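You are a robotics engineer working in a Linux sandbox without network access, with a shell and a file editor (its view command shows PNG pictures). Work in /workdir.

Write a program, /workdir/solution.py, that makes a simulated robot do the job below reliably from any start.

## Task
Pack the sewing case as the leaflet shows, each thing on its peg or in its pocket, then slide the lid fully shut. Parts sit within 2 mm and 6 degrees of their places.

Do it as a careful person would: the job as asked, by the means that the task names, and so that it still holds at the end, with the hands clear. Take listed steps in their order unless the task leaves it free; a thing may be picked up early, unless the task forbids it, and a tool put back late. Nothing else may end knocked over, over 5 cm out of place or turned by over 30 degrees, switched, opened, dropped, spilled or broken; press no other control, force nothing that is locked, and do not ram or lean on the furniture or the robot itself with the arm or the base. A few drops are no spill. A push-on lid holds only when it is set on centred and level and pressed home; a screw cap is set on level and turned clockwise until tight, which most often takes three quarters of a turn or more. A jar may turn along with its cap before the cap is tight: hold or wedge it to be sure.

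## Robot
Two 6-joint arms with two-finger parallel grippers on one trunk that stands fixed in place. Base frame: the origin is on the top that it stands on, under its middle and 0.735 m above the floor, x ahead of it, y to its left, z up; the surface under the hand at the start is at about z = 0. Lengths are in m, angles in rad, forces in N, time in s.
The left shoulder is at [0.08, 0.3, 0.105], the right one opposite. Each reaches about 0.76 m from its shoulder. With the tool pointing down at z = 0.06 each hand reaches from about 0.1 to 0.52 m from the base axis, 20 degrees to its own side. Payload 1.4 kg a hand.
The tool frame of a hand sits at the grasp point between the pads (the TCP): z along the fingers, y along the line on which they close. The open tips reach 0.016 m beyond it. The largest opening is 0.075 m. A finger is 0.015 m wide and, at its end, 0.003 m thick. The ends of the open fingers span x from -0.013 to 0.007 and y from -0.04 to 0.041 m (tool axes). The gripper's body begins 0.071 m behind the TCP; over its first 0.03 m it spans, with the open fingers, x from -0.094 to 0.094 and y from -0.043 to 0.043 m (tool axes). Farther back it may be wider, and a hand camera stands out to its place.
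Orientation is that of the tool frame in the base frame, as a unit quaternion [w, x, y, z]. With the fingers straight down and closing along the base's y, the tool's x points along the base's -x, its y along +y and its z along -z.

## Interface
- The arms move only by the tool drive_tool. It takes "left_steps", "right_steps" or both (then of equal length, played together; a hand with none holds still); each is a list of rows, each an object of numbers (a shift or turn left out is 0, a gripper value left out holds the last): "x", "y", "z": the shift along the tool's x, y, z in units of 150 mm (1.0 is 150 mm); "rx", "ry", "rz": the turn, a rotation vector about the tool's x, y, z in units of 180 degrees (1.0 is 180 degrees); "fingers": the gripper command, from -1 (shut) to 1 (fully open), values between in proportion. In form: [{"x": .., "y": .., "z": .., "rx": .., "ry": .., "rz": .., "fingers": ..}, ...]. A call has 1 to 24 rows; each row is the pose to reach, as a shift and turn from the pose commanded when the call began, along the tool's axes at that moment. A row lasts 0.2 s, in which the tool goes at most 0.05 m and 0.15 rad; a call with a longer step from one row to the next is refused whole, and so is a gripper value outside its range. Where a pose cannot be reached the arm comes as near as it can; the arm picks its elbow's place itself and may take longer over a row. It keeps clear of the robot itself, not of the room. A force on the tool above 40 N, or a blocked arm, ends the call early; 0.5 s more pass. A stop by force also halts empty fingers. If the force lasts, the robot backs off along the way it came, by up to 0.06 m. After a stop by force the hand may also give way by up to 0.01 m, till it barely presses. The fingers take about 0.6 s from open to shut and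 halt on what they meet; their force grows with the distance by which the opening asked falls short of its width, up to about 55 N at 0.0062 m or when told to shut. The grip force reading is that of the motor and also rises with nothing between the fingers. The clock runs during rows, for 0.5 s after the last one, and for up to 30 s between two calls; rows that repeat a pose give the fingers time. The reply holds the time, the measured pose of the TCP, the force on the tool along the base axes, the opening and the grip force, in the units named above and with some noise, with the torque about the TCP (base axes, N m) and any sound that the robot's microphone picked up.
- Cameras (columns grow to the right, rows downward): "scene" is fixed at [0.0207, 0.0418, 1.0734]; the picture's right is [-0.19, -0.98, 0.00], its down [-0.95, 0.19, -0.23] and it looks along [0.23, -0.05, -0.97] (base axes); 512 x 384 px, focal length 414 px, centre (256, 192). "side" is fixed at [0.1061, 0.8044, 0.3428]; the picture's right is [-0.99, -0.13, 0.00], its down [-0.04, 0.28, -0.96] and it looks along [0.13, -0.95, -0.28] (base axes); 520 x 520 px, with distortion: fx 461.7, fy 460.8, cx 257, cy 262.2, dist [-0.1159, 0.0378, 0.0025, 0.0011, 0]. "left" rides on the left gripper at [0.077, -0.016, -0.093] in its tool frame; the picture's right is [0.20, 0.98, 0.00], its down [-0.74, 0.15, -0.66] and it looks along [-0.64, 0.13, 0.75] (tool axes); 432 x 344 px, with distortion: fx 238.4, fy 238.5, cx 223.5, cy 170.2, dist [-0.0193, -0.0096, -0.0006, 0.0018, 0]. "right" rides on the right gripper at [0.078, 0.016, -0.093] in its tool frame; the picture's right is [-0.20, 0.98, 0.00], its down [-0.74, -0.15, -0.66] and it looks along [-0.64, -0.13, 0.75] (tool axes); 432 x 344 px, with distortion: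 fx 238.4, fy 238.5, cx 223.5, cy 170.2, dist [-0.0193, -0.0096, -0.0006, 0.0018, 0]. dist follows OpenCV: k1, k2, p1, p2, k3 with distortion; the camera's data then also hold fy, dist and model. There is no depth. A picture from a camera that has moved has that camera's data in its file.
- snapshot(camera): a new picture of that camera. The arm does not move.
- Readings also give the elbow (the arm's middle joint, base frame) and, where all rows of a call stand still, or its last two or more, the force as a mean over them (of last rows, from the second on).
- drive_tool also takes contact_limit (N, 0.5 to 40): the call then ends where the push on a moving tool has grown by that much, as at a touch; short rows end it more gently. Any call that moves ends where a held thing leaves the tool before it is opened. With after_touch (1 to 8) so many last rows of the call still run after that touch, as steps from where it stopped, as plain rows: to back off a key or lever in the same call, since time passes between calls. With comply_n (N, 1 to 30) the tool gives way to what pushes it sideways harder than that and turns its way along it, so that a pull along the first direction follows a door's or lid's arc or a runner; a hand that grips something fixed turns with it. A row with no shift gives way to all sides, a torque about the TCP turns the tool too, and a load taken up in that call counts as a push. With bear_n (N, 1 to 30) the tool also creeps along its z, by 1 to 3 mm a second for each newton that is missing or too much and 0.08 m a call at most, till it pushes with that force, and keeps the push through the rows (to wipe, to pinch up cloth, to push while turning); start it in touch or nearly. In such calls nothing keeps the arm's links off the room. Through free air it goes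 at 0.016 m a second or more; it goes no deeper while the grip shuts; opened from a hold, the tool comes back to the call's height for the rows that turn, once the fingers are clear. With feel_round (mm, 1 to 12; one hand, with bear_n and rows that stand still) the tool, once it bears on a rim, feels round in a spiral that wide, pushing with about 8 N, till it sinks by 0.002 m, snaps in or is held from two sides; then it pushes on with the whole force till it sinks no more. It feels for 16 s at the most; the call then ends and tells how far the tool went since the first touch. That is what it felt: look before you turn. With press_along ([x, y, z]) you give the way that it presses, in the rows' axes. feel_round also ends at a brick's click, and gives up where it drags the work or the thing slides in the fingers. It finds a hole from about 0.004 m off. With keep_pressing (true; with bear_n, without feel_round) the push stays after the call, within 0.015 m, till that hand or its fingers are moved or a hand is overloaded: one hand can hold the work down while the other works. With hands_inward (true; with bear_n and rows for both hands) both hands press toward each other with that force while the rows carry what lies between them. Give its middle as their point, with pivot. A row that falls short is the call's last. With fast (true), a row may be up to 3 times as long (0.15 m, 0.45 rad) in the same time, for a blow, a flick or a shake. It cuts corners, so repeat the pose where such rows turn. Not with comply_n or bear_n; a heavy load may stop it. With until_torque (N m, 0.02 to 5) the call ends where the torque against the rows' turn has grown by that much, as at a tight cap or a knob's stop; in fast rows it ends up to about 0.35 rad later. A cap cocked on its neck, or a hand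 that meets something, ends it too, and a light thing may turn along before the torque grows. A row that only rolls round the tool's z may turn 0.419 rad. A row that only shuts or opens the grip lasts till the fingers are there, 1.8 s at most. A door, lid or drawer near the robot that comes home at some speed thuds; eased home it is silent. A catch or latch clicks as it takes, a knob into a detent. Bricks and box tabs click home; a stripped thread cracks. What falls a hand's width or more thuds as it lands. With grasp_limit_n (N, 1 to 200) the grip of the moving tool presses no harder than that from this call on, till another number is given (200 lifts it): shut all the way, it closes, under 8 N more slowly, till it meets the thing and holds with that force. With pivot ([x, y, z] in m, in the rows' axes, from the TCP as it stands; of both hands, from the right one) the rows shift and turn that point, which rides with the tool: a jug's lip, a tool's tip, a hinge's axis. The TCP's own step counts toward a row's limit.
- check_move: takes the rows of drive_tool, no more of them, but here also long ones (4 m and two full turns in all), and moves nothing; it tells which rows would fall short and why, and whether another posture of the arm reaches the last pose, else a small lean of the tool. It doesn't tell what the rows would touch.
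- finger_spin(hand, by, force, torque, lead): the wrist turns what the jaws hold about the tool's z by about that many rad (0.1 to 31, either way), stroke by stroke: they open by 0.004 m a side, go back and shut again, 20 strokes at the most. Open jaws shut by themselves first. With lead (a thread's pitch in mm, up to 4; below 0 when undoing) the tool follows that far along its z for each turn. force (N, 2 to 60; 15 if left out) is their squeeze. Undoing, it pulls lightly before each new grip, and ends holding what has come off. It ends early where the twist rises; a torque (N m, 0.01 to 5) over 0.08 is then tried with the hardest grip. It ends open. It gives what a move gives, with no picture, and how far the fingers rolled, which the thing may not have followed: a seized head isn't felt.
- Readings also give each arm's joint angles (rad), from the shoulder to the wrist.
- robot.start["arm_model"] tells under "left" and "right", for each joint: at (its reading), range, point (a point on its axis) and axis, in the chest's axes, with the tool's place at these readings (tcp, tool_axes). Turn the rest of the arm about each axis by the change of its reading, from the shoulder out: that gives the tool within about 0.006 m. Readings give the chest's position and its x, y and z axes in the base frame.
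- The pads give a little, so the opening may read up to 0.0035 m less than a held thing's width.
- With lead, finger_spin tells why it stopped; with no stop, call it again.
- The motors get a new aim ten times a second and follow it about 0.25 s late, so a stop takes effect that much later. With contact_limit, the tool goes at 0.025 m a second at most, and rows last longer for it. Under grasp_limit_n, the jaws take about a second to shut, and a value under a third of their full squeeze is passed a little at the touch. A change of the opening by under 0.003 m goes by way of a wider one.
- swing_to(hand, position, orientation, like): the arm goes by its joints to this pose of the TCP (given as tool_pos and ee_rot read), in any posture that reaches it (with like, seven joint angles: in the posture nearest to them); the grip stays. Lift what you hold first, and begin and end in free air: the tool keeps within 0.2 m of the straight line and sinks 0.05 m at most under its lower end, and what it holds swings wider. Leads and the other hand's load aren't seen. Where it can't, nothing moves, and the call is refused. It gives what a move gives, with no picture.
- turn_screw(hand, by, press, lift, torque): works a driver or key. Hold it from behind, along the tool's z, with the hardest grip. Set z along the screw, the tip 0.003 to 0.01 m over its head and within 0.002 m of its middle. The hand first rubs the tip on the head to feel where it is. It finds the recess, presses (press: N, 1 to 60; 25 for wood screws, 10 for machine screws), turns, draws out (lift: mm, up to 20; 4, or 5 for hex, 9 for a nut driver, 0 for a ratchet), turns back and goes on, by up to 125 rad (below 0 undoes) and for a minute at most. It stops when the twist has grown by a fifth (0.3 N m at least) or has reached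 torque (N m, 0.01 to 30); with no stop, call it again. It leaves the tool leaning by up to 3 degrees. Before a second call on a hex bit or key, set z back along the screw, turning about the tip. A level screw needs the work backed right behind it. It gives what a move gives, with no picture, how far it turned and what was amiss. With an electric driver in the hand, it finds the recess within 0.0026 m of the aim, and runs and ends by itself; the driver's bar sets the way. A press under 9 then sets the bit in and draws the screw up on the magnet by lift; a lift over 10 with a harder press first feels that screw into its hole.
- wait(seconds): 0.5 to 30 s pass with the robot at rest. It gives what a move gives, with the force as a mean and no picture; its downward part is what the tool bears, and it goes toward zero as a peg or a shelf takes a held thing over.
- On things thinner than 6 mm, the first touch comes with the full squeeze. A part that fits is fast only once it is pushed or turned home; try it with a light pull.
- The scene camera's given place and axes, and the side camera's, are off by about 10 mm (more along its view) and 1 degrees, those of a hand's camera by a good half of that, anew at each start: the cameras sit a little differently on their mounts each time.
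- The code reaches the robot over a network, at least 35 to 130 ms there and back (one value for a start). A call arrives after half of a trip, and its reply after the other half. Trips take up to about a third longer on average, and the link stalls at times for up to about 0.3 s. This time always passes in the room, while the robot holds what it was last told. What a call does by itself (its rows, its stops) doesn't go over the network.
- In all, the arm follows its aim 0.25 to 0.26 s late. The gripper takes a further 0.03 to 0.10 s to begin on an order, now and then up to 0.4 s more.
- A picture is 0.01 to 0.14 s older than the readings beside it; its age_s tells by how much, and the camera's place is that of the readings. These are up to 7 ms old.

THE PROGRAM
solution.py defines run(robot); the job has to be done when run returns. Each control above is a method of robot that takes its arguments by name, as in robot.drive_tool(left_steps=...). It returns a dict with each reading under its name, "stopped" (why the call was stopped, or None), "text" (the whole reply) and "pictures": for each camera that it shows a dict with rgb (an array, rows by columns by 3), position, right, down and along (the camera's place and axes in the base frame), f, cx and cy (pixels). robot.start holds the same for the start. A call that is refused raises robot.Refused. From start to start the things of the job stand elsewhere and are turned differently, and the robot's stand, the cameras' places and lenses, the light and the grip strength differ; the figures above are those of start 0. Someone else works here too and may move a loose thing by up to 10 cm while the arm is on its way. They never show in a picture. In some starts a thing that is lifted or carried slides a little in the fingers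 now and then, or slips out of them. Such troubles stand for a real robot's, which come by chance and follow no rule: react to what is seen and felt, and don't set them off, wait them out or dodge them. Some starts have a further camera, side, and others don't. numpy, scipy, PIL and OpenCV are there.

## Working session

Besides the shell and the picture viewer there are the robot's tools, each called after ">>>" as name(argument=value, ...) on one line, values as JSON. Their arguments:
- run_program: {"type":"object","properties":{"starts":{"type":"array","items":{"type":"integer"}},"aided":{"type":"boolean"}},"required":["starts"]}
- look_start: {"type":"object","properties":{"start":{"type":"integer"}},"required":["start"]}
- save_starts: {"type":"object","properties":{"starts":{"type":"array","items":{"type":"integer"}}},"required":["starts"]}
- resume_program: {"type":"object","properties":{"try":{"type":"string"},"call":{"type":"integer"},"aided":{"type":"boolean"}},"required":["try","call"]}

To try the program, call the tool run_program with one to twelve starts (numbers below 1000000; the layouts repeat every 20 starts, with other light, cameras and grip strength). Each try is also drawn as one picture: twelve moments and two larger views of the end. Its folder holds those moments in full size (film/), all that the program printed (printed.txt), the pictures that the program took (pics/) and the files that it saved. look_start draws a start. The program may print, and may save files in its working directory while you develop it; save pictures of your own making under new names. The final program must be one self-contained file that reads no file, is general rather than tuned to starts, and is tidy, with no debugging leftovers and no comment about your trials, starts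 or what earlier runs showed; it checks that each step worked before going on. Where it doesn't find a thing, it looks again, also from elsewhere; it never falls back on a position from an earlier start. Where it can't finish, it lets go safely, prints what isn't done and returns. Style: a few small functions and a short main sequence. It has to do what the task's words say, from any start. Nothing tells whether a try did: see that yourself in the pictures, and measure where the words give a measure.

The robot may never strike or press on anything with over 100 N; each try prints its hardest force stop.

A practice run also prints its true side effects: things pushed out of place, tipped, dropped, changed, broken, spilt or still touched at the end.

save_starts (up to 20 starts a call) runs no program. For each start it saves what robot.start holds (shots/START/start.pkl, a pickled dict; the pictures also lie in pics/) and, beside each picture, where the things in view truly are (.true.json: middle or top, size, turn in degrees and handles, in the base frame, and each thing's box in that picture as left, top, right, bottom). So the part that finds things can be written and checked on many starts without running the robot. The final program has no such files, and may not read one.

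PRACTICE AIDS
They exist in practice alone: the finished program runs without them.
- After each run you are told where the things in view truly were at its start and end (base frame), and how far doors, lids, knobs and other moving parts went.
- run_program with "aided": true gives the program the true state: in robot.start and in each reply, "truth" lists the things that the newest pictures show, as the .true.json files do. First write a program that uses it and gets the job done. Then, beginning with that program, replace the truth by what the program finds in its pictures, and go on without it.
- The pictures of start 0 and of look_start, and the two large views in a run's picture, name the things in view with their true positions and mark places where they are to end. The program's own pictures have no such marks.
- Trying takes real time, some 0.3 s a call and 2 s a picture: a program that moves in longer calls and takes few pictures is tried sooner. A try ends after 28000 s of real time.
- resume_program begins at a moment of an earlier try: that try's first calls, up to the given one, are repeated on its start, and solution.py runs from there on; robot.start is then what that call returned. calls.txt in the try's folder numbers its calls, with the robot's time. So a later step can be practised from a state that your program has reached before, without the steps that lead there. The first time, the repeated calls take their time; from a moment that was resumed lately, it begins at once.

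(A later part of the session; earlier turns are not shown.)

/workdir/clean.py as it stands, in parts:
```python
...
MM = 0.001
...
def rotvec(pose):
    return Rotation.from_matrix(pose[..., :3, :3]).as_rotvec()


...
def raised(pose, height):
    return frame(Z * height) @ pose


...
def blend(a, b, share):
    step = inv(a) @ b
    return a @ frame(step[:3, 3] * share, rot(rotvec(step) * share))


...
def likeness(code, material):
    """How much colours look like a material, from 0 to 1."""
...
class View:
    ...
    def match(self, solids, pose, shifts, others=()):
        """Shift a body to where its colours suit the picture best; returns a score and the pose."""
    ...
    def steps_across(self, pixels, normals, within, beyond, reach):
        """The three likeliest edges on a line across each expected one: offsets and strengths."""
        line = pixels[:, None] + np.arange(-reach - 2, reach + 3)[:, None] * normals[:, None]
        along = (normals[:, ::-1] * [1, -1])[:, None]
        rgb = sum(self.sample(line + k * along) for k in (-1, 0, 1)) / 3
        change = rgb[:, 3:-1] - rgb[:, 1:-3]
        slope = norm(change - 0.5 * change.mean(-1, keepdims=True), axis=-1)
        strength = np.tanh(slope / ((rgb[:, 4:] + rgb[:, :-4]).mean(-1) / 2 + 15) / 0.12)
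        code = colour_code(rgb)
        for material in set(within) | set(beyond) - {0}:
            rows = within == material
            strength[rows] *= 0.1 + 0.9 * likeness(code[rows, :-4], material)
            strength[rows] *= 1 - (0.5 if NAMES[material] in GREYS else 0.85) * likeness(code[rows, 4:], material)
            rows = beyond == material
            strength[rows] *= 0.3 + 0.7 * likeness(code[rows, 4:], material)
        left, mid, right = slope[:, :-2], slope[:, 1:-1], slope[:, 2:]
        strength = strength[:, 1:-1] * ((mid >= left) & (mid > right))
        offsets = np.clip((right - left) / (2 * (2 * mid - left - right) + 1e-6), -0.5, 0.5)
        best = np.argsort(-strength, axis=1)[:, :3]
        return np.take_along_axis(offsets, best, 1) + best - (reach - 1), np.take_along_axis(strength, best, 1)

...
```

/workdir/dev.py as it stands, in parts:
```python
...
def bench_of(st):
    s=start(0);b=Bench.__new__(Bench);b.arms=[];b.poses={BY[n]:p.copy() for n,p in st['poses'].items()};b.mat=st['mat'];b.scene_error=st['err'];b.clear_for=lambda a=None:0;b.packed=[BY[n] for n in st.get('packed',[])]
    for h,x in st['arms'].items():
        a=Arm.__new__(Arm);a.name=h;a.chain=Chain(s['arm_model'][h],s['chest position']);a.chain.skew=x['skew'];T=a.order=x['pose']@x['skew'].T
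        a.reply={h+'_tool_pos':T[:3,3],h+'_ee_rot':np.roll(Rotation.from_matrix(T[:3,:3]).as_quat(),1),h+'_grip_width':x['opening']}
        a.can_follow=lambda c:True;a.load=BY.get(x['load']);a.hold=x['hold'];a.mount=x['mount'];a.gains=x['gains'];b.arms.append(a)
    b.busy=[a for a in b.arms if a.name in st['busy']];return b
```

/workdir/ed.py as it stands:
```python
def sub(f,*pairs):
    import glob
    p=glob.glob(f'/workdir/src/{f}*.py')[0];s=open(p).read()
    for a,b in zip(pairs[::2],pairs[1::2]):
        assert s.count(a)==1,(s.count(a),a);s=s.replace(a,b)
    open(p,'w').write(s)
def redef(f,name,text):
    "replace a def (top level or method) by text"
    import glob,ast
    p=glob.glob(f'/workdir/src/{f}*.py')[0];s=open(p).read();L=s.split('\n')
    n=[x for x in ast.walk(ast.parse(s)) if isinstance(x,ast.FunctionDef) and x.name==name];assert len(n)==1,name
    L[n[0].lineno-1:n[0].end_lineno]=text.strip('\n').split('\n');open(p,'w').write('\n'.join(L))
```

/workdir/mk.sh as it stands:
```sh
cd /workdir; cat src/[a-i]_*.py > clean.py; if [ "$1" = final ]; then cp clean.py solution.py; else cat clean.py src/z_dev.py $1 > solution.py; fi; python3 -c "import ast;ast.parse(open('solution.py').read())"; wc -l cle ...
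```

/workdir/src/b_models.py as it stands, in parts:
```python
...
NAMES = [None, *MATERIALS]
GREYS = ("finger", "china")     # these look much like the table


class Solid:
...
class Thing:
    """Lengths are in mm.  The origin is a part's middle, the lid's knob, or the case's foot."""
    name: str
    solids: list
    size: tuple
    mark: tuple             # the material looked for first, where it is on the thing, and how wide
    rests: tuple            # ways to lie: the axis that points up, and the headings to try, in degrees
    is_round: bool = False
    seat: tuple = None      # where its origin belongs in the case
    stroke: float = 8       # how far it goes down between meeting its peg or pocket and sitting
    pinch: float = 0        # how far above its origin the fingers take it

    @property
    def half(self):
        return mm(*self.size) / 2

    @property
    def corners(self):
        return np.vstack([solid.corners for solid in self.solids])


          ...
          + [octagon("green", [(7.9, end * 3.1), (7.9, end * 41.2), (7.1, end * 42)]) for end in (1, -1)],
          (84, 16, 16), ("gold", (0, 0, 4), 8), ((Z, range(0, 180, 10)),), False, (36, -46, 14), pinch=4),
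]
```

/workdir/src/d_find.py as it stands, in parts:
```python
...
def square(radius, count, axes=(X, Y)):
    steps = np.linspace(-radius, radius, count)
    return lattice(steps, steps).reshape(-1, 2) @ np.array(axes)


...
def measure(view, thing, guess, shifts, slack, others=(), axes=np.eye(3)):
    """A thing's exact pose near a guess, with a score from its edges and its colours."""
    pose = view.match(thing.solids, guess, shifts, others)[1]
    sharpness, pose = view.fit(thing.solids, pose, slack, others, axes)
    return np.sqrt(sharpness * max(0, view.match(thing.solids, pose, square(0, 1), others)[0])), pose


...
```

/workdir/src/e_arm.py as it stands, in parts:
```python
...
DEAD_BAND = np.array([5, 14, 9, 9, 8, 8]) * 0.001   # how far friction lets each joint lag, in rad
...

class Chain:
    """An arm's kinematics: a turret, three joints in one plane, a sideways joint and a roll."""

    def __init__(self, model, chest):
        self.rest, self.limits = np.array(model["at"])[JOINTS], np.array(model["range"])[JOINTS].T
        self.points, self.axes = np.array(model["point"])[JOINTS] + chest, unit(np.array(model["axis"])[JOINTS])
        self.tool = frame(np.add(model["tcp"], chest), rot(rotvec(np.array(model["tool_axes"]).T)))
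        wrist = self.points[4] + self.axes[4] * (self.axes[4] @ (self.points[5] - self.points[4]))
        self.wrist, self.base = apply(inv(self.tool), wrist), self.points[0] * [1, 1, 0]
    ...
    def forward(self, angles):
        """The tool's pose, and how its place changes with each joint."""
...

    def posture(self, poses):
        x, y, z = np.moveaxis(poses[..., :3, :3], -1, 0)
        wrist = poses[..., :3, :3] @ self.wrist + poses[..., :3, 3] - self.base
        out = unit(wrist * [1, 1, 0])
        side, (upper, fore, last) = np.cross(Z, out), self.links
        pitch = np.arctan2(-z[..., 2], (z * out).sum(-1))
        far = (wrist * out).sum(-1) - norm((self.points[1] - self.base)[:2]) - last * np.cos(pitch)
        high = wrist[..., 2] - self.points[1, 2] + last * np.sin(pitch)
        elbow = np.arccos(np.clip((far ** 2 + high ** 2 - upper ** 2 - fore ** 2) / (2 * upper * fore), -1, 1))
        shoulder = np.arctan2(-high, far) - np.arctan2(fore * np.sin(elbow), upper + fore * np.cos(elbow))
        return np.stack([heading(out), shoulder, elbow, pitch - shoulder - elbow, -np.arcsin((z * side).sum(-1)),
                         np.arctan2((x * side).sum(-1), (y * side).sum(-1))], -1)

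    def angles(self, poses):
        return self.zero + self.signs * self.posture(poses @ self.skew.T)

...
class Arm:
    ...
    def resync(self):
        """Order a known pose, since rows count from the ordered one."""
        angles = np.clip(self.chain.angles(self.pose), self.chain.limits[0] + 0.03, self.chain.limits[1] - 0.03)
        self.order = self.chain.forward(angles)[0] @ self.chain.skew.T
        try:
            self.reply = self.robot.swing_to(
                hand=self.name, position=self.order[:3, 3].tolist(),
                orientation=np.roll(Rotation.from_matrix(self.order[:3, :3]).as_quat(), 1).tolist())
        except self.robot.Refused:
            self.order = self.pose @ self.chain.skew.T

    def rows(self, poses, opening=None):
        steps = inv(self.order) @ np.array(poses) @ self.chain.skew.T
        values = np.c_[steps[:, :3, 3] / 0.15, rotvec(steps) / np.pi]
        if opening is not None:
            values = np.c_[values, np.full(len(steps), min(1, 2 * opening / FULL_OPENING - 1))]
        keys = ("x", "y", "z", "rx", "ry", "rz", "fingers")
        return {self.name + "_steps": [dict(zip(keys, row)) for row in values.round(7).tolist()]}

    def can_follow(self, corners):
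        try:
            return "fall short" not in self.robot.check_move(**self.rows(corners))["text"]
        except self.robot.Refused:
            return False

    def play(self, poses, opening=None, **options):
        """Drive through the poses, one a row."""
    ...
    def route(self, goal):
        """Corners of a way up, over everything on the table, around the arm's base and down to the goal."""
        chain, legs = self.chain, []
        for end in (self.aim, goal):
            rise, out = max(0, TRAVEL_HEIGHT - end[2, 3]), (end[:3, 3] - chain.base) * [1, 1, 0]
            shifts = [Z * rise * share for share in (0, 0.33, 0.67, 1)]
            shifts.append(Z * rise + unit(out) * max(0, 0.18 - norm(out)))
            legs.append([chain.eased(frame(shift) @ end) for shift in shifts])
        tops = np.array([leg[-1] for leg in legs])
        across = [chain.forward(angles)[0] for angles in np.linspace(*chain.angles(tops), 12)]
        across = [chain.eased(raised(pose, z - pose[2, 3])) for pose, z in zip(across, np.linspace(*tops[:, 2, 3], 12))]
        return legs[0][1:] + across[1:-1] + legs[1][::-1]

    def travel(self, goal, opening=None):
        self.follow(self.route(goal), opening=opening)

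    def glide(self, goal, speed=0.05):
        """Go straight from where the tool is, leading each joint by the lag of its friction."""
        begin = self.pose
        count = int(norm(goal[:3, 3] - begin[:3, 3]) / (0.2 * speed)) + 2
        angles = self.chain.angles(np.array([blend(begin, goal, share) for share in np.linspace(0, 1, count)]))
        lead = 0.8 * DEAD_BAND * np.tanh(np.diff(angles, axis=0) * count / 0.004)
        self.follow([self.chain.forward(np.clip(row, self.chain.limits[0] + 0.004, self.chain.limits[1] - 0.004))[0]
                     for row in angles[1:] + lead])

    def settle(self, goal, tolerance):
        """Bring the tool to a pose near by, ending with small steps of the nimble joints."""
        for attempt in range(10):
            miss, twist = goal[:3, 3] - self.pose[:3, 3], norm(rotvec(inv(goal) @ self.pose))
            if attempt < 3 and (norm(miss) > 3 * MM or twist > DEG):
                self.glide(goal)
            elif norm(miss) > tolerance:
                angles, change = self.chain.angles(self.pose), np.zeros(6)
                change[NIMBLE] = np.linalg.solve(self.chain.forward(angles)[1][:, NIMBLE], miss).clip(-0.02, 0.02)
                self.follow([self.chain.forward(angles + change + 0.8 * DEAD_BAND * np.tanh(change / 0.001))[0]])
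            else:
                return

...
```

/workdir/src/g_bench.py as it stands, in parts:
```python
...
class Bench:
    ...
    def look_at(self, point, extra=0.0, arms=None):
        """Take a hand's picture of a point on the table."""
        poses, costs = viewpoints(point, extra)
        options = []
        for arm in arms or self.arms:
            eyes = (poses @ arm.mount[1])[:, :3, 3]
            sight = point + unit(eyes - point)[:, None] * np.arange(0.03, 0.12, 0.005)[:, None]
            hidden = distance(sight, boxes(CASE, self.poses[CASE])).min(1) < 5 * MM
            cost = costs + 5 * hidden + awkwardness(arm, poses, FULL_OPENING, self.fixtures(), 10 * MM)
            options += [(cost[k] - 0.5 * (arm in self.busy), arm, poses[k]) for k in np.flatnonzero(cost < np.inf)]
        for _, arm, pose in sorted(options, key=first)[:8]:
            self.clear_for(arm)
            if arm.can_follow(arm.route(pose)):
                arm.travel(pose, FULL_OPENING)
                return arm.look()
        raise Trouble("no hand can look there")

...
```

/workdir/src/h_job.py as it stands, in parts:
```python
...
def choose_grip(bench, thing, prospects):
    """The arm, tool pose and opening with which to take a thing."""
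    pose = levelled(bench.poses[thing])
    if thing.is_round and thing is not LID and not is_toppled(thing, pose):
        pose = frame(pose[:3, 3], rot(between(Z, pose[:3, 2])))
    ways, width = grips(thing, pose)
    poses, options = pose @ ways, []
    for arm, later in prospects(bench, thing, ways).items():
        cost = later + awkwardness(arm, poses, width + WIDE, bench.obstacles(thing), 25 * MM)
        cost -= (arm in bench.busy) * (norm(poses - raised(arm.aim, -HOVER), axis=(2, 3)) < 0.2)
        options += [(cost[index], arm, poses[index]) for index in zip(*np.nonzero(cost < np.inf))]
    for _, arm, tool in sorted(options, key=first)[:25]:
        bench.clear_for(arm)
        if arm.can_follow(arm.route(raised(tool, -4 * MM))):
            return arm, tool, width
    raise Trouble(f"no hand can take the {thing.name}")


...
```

View /workdir/v/a.png

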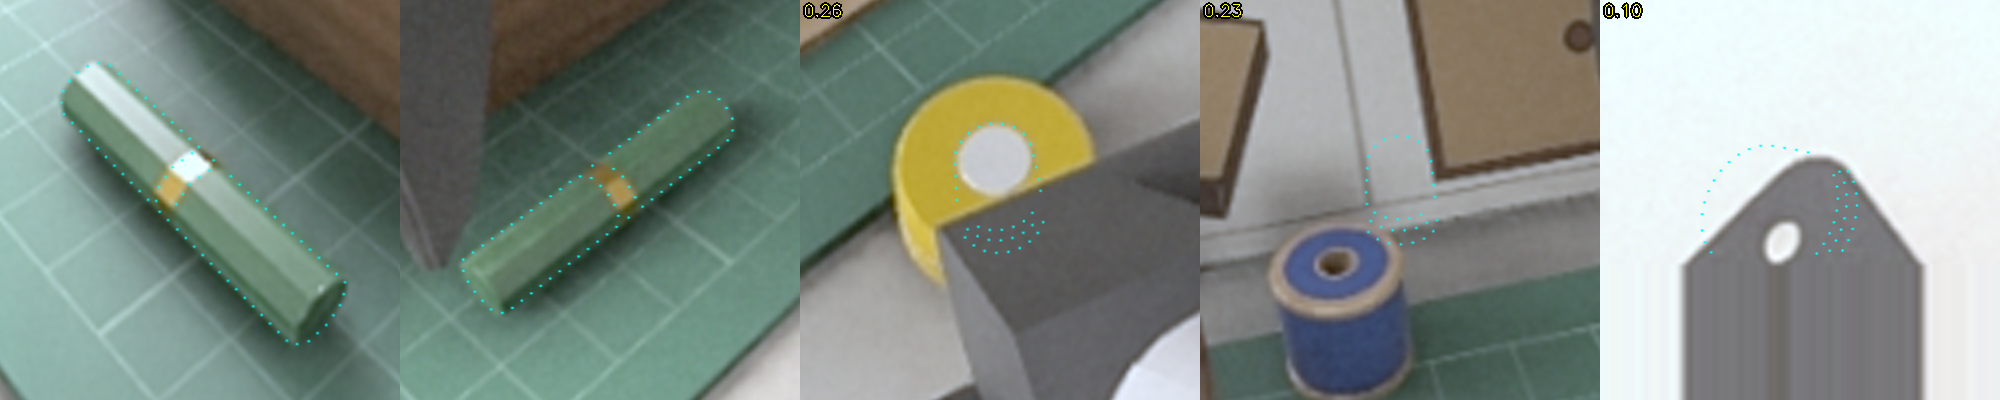

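```bash
cd /workdir && python3 - <<'E'
from ed import *
sub('e_','''class Chain:''','''def spaced(corners):
    """Poses a row's length apart on straight lines through the corners, and a rest at the end."""
    steps = inv(corners[:-1]) @ np.array(corners[1:])
    lengths = np.maximum(norm(steps[:, :3, 3], axis=1) / 0.04, norm(rotvec(steps), axis=1) / 0.145) + 1e-9
    run = np.r_[0, lengths.cumsum()]
    marks = np.interp(np.linspace(0, run[-1], int(run[-1]) + 2)[1:-1], run, range(len(run)))
    return [blend(corners[int(mark)], corners[int(mark) + 1], mark % 1) for mark in marks] + [corners[-1]] * 2


class Chain:''',
"        return legs[0][1:] + across[1:-1] + legs[1][::-1]","        return [[self.aim] + legs[0][1:4], legs[0][3:] + across[1:-1] + legs[1][:2:-1], legs[1][3::-1]]",
'''"""Corners of a way up, over everything on the table, around the arm's base and down to the goal."""''','''"""Three lists of corners: up, over everything on the table, and down to the goal."""''',
"        self.follow(self.route(goal), opening=opening)","        self.play([pose for leg in self.route(goal) for pose in spaced(leg)], opening)",
"def can_follow(self, corners):","def can_travel(self, goal):","self.rows(corners))","self.rows(sum(self.route(goal), [])[1:]))",
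'''["text"]
        except self.robot.Refused:''','''["text"]
        except (self.robot.Refused, Trouble):''',
'''        self.follow([self.chain.forward(np.clip(row, self.chain.limits[0] + 0.004, self.chain.limits[1] - 0.004))[0]
                     for row in angles[1:] + lead])''','''        self.follow([self.chain.within_limits(row, 0.004) for row in angles[1:] + lead])''',
"self.follow([self.chain.forward(angles + change + 0.8 * DEAD_BAND * np.tanh(change / 0.001))[0]])","self.follow([self.chain.within_limits(angles + change + 0.8 * DEAD_BAND * np.tanh(change / 0.001), 0.004)])",
'''        angles = np.clip(self.chain.angles(self.pose), self.chain.limits[0] + 0.03, self.chain.limits[1] - 0.03)
        self.order = self.chain.forward(angles)[0] @ self.chain.skew.T''','''        self.order = self.chain.within_limits(self.chain.angles(self.pose), 0.03) @ self.chain.skew.T''',
'''    def posture(''','''    def within_limits(self, angles, margin):
        return self.forward(np.clip(angles, self.limits[0] + margin, self.limits[1] - margin))[0]

    def posture(''')
redef('e_','follow','''
    def follow(self, corners, opening=None):
        """Drive along straight lines through the corners, each of which takes at least a row."""
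        poses = [pose for pair in zip([self.aim] + corners, corners) for pose in spaced(pair)[:-1]]
        self.play(poses + poses[-1:], opening)
''')
sub('g_',"arm.can_follow(arm.route(pose))","arm.can_travel(pose)")
sub('h_',"arm.can_follow(arm.route(raised(tool, -4 * MM)))","arm.can_travel(raised(tool, -4 * MM))")
sub('b_','''    "mat":''','''    "glare": ((0, 0.02), (-0.2, -0.12), 0.08, (5.0, 6.0)),
    "mat":''','GREYS = ("finger", "china")     # these look much like the table\n','GREYS = ("finger", "china")     # these look much like the table\nGLOSSY = ("green", "gold", "yellow")\n',
"    pinch: float = 0 ","    faintness: float = 1    # its scores are multiplied by this\n    pinch: float = 0 ","False, (36, -46, 14), pinch=4)","False, (36, -46, 14),\n          pinch=4, faintness=1.25)")
sub('c_','''            rows = within == material
            strength[rows] *= 0.1 + 0.9 * likeness(code[rows, :-4], material)
            strength[rows] *= 1 - (0.5 if NAMES[material] in GREYS else 0.85) * likeness(code[rows, 4:], material)
''','''            rows = within == material
            like = likeness(code[rows], material)
            glare = likeness(code[rows], NAMES.index("glare")) * (NAMES[material] in GLOSSY)
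            strength[rows] *= 0.1 + 0.9 * np.maximum(like, 0.6 * glare)[:, :-4]
            strength[rows] *= 1 - (0.5 if NAMES[material] in GREYS else 0.85) * like[:, 4:]
''')
sub('d_',"    return np.sqrt(sharpness * max(0, view.match(thing.solids, pose, square(0, 1), others)[0])), pose","    colour = max(0, view.match(thing.solids, pose, square(0, 1), others)[0])\n    return np.sqrt(sharpness * colour) * thing.faintness, pose")
E
sed -i 's/can_follow/can_travel/' dev.py plan_test.py; sh mk.sh
```

```text
1279 clean.py
```

>>> run_program(starts=[0,2], aided=true)

```text
start 0: the program ran to its end; ended at 1317 s after 847 calls; force stops 0; side effects: none; picture: runs/012_start0/film.png
truly, at the start (base frame, m): wooden sewing case middle [0.385, -0.033, 0.035], turned -90.0 degrees; red cotton reel middle [0.38, 0.231, 0.021], turned 157.0 degrees; blue cotton reel middle [0.502, -0.174, 0.021], turned 155.0 degrees; china thimble middle [0.407, 0.167, 0.018], turned 82.0 degrees; tomato pincushion middle [0.185, 0.162, 0.021], turned 155.0 degrees; round pocket tape middle [0.177, -0.328, 0.014], turned 10.0 degrees; beeswax block middle [0.391, 0.307, 0.017], turned -52.0 degrees; green needle case middle [0.25, -0.023, 0.014], turned 177.0 degrees; sliding lid middle [0.328, -0.399, 0.019], turned 91.0 degrees; sewing case project board middle [0.355, -0.063, 0.003], turned -90.0 degrees; sewing case leaflet middle [0.643, -0.121, 0.133], turned -90.0 degrees
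truly, at the end (base frame, m): wooden sewing case middle [0.385, -0.033, 0.035], turned -90.0 degrees; red cotton reel middle [0.421, 0.04, 0.035], turned 69.0 degrees; blue cotton reel middle [0.421, -0.01, 0.035], turned -104.0 degrees; china thimble middle [0.426, -0.052, 0.032], turned 26.0 degrees; tomato pincushion middle [0.449, -0.22, 0.023], turned 21.0 degrees; round pocket tape middle [0.357, 0.032, 0.023], turned 160.0 degrees; beeswax block middle [0.391, 0.307, 0.017], turned -52.0 degrees; green needle case middle [0.25, -0.023, 0.014], turned 177.0 degrees; sliding lid middle [0.328, -0.399, 0.019], turned 91.0 degrees; sewing case project board middle [0.355, -0.063, 0.003], turned -90.0 degrees
186 Trying again: the case is not where it was
282 Trying again: the case is not where it was
341 Trying again: the case is not where it was
430 Trying again: the case is not where it was
517 Trying again: the pincushion is not properly in the fingers
604 Trying again: the pincushion is not properly in the fingers
690 Trying again: the pincushion is not properly in the fingers
785 Trying again: the pincushion is not properly in the fingers
847 le "solution.py", line 1315, in g
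    r=f(*a,**k)
  File "solution.py", line 988, in locate
    view = self.look_at(point, 0.02 if thing in PARTS else 0.07)
  File "solution.py", line 964, in look_at
    if arm.can_travel(pose):
       ~~~~~~~~~~~~~~^^^^^^
  File "solution.py", line 706, in can_travel
    return "fall short" not in self.robot.check_move(**self.rows(sum(self.route(goal), [])[1:]))["text"]
                               ~~~~~~~~~~~~~~~~~~~~~^^^^^^^^^^^^^^^^^^^^^^^^^^^^^^^^^^^^^^^^^^^^
  File "solution.py", line 1298, in f
    if len(LOG)>MAXPICS:raise SystemError('too many pictures')
                        ^^^^^^^^^^^^^^^^^^^^^^^^^^^^^^^^^^^^^^
SystemError: too many pictures

start 2: the program ran to its end; ended at 924 s after 679 calls; force stops 0; side effects: none; picture: runs/012_start2/film.png
truly, at the start (base frame, m): wooden sewing case middle [0.385, -0.08, 0.035], turned -90.0 degrees; red cotton reel middle [0.479, 0.122, 0.021], turned -94.0 degrees; blue cotton reel middle [0.196, -0.075, 0.021], turned 92.0 degrees; china thimble middle [0.346, 0.188, 0.018], turned -61.0 degrees; tomato pincushion middle [0.152, 0.074, 0.017], turned 115.0 degrees; round pocket tape middle [0.246, -0.44, 0.017], turned 93.0 degrees; beeswax block middle [0.407, 0.252, 0.018], turned 129.0 degrees; green needle case middle [0.25, -0.07, 0.014], turned 180.0 degrees; sliding lid middle [0.415, -0.338, 0.019], turned -90.0 degrees; sewing case project board middle [0.355, -0.11, 0.003], turned -90.0 degrees; sewing case leaflet middle [0.637, -0.157, 0.133], turned -90.0 degrees; folded pink t-shirt middle [0.247, 0.695, 0.031], turned -89.0 degrees; folded pink t-shirt middle [0.25, 0.699, 0.01], turned -91.0 degrees
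truly, at the end (base frame, m): wooden sewing case middle [0.385, -0.08, 0.035], turned -90.0 degrees; red cotton reel middle [0.421, -0.008, 0.035], turned -150.0 degrees; blue cotton reel middle [0.421, -0.058, 0.035], turned 49.0 degrees; china thimble middle [0.425, -0.099, 0.032], turned -17.0 degrees; tomato pincushion middle [0.306, 0.163, 0.023], turned 104.0 degrees; round pocket tape middle [0.357, -0.016, 0.023], turned 154.0 degrees; beeswax block middle [0.407, 0.252, 0.018], turned 129.0 degrees; green needle case middle [0.25, -0.07, 0.014], turned 180.0 degrees; sliding lid middle [0.415, -0.338, 0.019], turned -90.0 degrees; sewing case project board middle [0.355, -0.11, 0.003], turned -90.0 degrees; folded pink t-shirt middle [0.247, 0.695, 0.031], turned -89.0 degrees; sewing case leaflet middle [0.637, -0.157, 0.133], turned -90.0 degrees; folded pink t-shirt middle [0.25, 0.699, 0.01], turned -91.0 degrees
204 Trying again: the right arm stopped: stopped in row 7 (right hand): the held thing left the tool; the commanded pose is now the measured one
224 Trying again: the case is not where it was
251 Trying again: the case is not where it was
278 Trying again: the tape is not properly in the fingers
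311 Trying again: the tape is not properly in the fingers
344 Trying again: the tape is not properly in the fingers
377 Trying again: the tape is not properly in the fingers
489 Trying again: the case is not where it was
510 Trying again: the case is not where it was
538 Trying again: the case is not where it was
597 Trying again: the pincushion is not properly in the fingers
639 Trying again: the case is not where it was
670 Trying again: the case is not where it was
679 Traceback (most recent call last):
  File "solution.py", line 1345, in run
    try:_run(_Robot(robot))
        ~~~~^^^^^^^^^^^^^^^
  File "solution.py", line 1278, in run
    pack(bench, part)
    ~~~~^^^^^^^^^^^^^
  File "solution.py", line 1315, in g
    r=f(*a,**k)
  File "solution.py", line 1271, in pack
    raise Lost(f"the {part.name} could not be packed")
<run_path>.Lost: the pincushion could not be packed
```

```bash
cd /workdir; cat runs/012_start0/trace.txt | grep -v 'spot.*False' | head -230
```

```text
  5 pic 0 scene
  8 pic 1 left
  8   spot case True 0.62 [386.2 -35.    9.1] h-89 t0.9
  8 skew left [0.2 0.9 0.6] mount 0.57 [384.4 -33.3   8. ] h-90 t0.0
 12 pic 2 right
 12   spot case True 0.54 [381.8 -49.7  -6. ] h-87 t4.2
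 12 skew right [ 0.4 -4.2  2.5] mount 0.59 [392.6 -46.8   0.9] h-90 t0.0
 12 locate lid
 15 pic 3 right
 15   spot lid True 0.84 [ 325.2 -393.1   17.8] h90 t1.5
 15 locate tape
 18 pic 4 right
 18   spot tape True 0.58 [ 173.9 -321.4   12.5] h-1 t5.9
 18 locate blue reel
 21 pic 5 right
 21   spot blue reel True 0.51 [ 501.4 -180.4   16.3] h4 t1.2
 21 locate needle case
 24 pic 6 right
 24   spot needle case True 0.48 [257.3 -35.5  14.8] h91 t3.5
 24   spot pincushion True 0.46 [190.4 161.4  22. ] h-3 t8.6
 24 locate red reel
 27 pic 7 right
 27   spot thimble True 0.46 [428.5 161.7  14.7] h121 t78.7
 31 pic 8 left
 31   spot wax True 0.84 [391.6 307.5   9.9] h127 t54.8
 31   spot red reel True 0.55 [380.4 231.6  19.1] h3 t3.1
 31 scene error [  0.9 -25.2   0. ] mat [ 198. -426.  524.  278.]
 31 ===== red reel cpu 24
 32  grip left [378.9 231.6  33.9] h-180 t10.0
 34 pic 9 left
 34   track wax True 0.83 [391.2 308.6   9.5] h130 t52.1
 34   spot red reel True 0.64 [380.1 232.1  19.9] h-1 t1.2
 35  grip left [378.5 232.1  34.8] h180 t10.0
 39    settle 2 [ 0.2 -1.  -0.2]
 40  took red reel w 29.2 [ 0.3  0.  15.3] axis [-9.7  0.3]
 42 pic 10 left
 42   held 0.60 [ 0.3  0.2 13.8] axis [-10.2  -0.5]
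 42   track case True 0.66 [384.8 -32.7   7.8] h-90 t0.6
 54    settle 10 [-0.4 -0.5 -2.1]
 55 pic 11 left
 55   held 0.57 [ 0.2  0.2 13.7] axis [-10.2  -0.5]
 55   track case True 0.55 [384.9 -33.3   8. ] h-90 t0.7
 65    settle 10 [ 0.1 -0.  -1.9]
 66     at [ 0.4  1.1 -0.9] F [1.9, -2.8, 1.0]
 67     at [-0.4  0.2 -1.3] F [3.4, -2.4, 6.9]
 67  work_in True
 72 pic 12 left
 72   track case True 0.58 [385.5 -32.2   7.5] h-90 t0.8
 72   seated red reel True 0.54 [ 0.2 -0.  -1.1] h0 t1.7
 72 ===== blue reel cpu 27
 74  grip right [ 498.5 -179.6   30.8] h165 t20.0
 76 pic 13 right
 76   track case False 0.81 [385.5 -32.2   7.5] h-90 t0.8
 76   spot blue reel True 0.59 [ 502.3 -181.5   16.7] h4 t2.0
 77  grip right [ 499.3 -180.7   31.2] h165 t20.0
 81    settle 1 [-0.2  0.2 -0.3]
 82  took blue reel w 29.0 [ 1.4 -1.2 12.1] axis [-20.   0.]
 84 pic 14 right
 84   held 0.51 [ 2.6  0.3 10.7] axis [-20.6  -0.3]
 84   track case True 0.54 [385.9 -37.1   6.1] h-89 t4.5
 96    settle 10 [-0.5  0.4 -1.5]
 97 pic 15 right
 97   held 0.42 [ 2.4  0.3 10.9] axis [-20.3  -0.3]
 97   track case True 0.48 [388.3 -38.5   7.1] h-90 t4.6
 99    settle 2 [ 0.3  0.6 -0.6]
100 pic 16 right
100   held 0.42 [ 2.   0.2 11.4] axis [-20.2  -0.2]
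100   track case True 0.50 [388.9 -39.4   7.2] h-90 t4.6
110    settle 10 [-1.  -1.2  0.3]
111     at [ 0.4  0.1 -0.4] F [0.1, -0.2, 1.4]
112     at [ 0.4  0.4 -0.8] F [0.1, 0.4, 3.8]
112  work_in True
117 pic 17 right
117   track case True 0.50 [385.8 -36.    7.8] h-90 t4.6
117   seated blue reel True 0.47 [-0.5  0.1 -0.2] h0 t0.3
117 ===== thimble cpu 30
119  grip left [430.4 162.8  25.5] h-149 t11.3
121 pic 18 left
121   spot thimble True 0.56 [405.7 167.7  16. ] h4 t7.3
122  grip left [403.1 167.8  27.5] h148 t17.1
124 pic 19 left
124   spot thimble True 0.67 [407.8 166.3  18. ] h-3 t1.0
125  grip left [405.1 167.8  29.4] h150 t20.0
129    settle 1 [-0.6  0.3 -0.6]
130  took thimble w 17.2 [ 0.1  0.7 11.4] axis [-20.  -0.]
132 pic 20 left
132   held 0.70 [ 0.4  0.2 11.6] axis [-23.6  -0.1]
132   track case True 0.69 [383.2 -35.1  10. ] h-90 t0.3
134 pic 21 left
134   held 0.79 [ 0.5  0.1 11.4] axis [-23.3  -0.1]
134   track case True 0.67 [386.2 -32.7  10. ] h-89 t0.5
146    settle 10 [ 0.5 -0.3 -1.6]
147 pic 22 left
147   held 0.78 [ 0.4  0.1 11.3] axis [-22.9  -0.1]
147   track case True 0.59 [384.5 -34.4  10.1] h-90 t0.5
154    settle 7 [ 0.1 -0.1  0.4]
155     at [ 0.4 -0.3 -1.3] F [1.5, -1.6, 3.1]
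156     at [ 0.1 -1.  -0.8] F [4.0, -2.7, 4.8]
156  work_in True
161 pic 23 left
161   track case True 0.69 [385.1 -33.1   9.4] h-90 t0.6
161   seated thimble True 0.74 [-0.1  0.7 -0.1] h-0 t0.6
161 ===== tape cpu 33
163  grip right [ 174.7 -322.7   27.4] h120 t10.0
165 pic 24 right
165   spot tape True 0.74 [ 175.1 -317.6   17.6] h-1 t6.6
166  grip right [ 174.2 -319.    32.5] h121 t8.7
170    settle 1 [ 0.1  0.6 -0.1]
171  took tape w 42.8 [-1.7 -0.5 14.3] axis [10.3 -0.2]
173 pic 25 right
173   held 0.54 [-2.2  0.3 13.6] axis [9.4 0.1]
173   track case True 0.49 [381.  -49.3  18.5] h-90 t8.4
185    settle 10 [-0.1 -0.3 -2.2]
186 pic 26 right
186   held 0.48 [-2.5  0.2 14.1] axis [9.7 0.2]
186   track case False 0.41 [381.  -49.3  18.5] h-90 t8.4
186 !!! Trying again: the case is not where it was
186  rest [138.2 -80.1  25.5] h-120 t10.0
201 locate case
204 pic 27 right
206 pic 28 scene
209 pic 29 right
212 pic 30 right
215 pic 31 right
219 pic 32 left
224 pic 33 right
229 pic 34 left
232 pic 35 left
236 pic 36 right
239 pic 37 right
242 pic 38 right
245 pic 39 right
248 pic 40 right
251 pic 41 right
255 pic 42 left
258 pic 43 left
258   spot case True 0.60 [386.8 -35.    9. ] h-89 t0.2
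259  grip left [137.8 -78.8  35.6] h90 t60.0
261 pic 44 left
261   spot tape True 0.55 [122.9 -68.4  15.7] h-2 t0.6
262  grip left [122.9 -68.4  30.7] h90 t60.0
266    settle 2 [ 1.  -0.1 -0.6]
267  took tape w 42.8 [ 0.9 -1.3 14.3] axis [ 0.1 -0.2]
269 pic 45 left
269   held 0.56 [ 1.2  0.2 12.4] axis [-0.7  0.7]
269   track case True 0.46 [384.4 -38.3   5.9] h-90 t1.7
281    settle 10 [ 0.4 -0.  -2. ]
282 pic 46 left
282   held 0.49 [ 1.1  0.2 12.4] axis [-0.7  0.6]
282   track case False 0.42 [384.4 -38.3   5.9] h-90 t1.7
282 !!! Trying again: the case is not where it was
282  rest [427.1 183.5  29.7] h165 t0.0
288 locate case
291 pic 47 left
291   spot case True 0.49 [384.6 -33.5   7.8] h-90 t0.3
292  grip left [423.8 186.9  32.3] h120 t20.0
294 pic 48 left
294   spot tape True 0.76 [426.4 185.5  17. ] h2 t0.8
295  grip left [424.8 188.1  31.5] h120 t20.0
298    settle 1 [-0.4 -0.3  0. ]
299  took tape w 43.0 [ 0.4  1.2 12.1] axis [-19.8  -0.3]
301 pic 49 left
301   held 0.73 [-0.4  0.1 11.9] axis [-20.3  -0.6]
301   track case True 0.54 [385.9 -32.2   7.4] h-90 t0.7
305    settle 2 [-0.2  0.4 -0.5]
306 pic 50 left
306   held 0.44 [-0.6  0.1 12.3] axis [-20.2  -0.5]
306   track case True 0.55 [385.1 -33.3   7.4] h-89 t1.1
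316    settle 10 [-0.1  0.2 -1.3]
317     at [-0.3 -0.4 -0.2] F [1.0, 0.1, 3.5]
318     at [-0.3 -0.6 -0.1] F [2.5, -0.7, 6.3]
318  work_in True
323 pic 51 left
323   track case True 0.58 [387.  -31.4   7.3] h-90 t0.8
323   seated tape True 0.67 [ 0.2 -0.3 -0.6] h-0 t0.5
323 ===== pincushion cpu 66
326  grip right [187.6 158.4  30.1] h-117 t26.8
329 pic 52 right
329   spot pincushion True 0.57 [202.9 147.3  25.8] h-1 t9.8
330  grip right [200.  144.8  33.9] h-116 t25.7
334    settle 2 [-0.6  0.9  0.4]
335  took pincushion w 50.8 [ 0.7 -0.1  9. ] axis [-20.3  -0.1]
337 pic 53 right
337   held 0.49 [0.9 0.3 5.6] axis [-19.8   0.2]
337   track case True 0.49 [385.6 -37.1   7.9] h-90 t4.3
340    settle 1 [-0.  -0.  -0.3]
341 pic 54 right
341   held 0.38 [0.7 0.3 6.2] axis [-20.7   0.2]
341   track case False 0.36 [385.6 -37.1   7.9] h-90 t4.3
341 !!! Trying again: the case is not where it was
341  rest [ 448.5 -224.3   28.9] h180 t20.0
347 locate case
350 pic 55 right
352 pic 56 scene
355 pic 57 right
358 pic 58 right
361 pic 59 right
365 pic 60 left
370 pic 61 right
375 pic 62 left
378 pic 63 left
382 pic 64 right
385 pic 65 right
388 pic 66 right
391 pic 67 right
394 pic 68 right
397 pic 69 right
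401 pic 70 left
404 pic 71 left
404   spot case True 0.60 [386.7 -34.5   9.3] h-89 t0.3
406  grip right [ 447.7 -223.5   28.5] h-165 t10.0
408 pic 72 right
408   spot pincushion True 0.65 [ 449.4 -222.1   22.9] h-2 t2.4
409  grip right [ 447.9 -222.5   31.8] h-165 t10.0
414    settle 3 [-0.6  0.3 -0.9]
415  took pincushion w 50.4 [-0.6 -0.2  8.4] axis [-10.3   0.3]
417 pic 73 right
417   held 0.47 [-0.8  0.1  8.3] axis [-10.8  -0.8]
417   track case True 0.60 [383.7 -36.3  11. ] h-90 t4.9
429    settle 10 [-0.5  0.5 -1.2]
430 pic 74 right
430   held 0.39 [-1.7  0.  10.5] axis [-14.5   0. ]
430   track case False 0.37 [383.7 -36.3  11. ] h-90 t4.9
430 !!! Trying again: the case is not where it was
430  rest [ 445.8 -224.    32.5] h180 t14.0
436 locate case
439 pic 75 right
441 pic 76 scene
444 pic 77 right
447 pic 78 right
```

```bash
cd /workdir && ls && cat mk.sh && wc -l src/*.py
```

```text
ba.py
ba_c.py
ba_f.py
ba_i.py
case.pkl
clean.py
dev.py
ed.py
fing.pkl
items.pkl
mk.sh
o1
o2
old
pics
plan_test.py
prof
runs
shots
show.py
solution.py
src
start0
t.py
t2.py
util.py
v
cd /workdir; cat src/[a-i]_*.py > clean.py; if [ "$1" = final ]; then cp clean.py solution.py; else cat clean.py src/z_dev.py $1 > solution.py; fi; python3 -c "import ast;ast.parse(open('solution.py').read())"; wc -l clean.py
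   97 src/a_geo.py
  149 src/b_models.py
  202 src/c_fit.py
  121 src/d_find.py
  195 src/e_arm.py
   86 src/f_plan.py
  176 src/g_bench.py
  253 src/h_job.py
   67 src/k0.py
   70 src/z_dev.py
 1416 total
```

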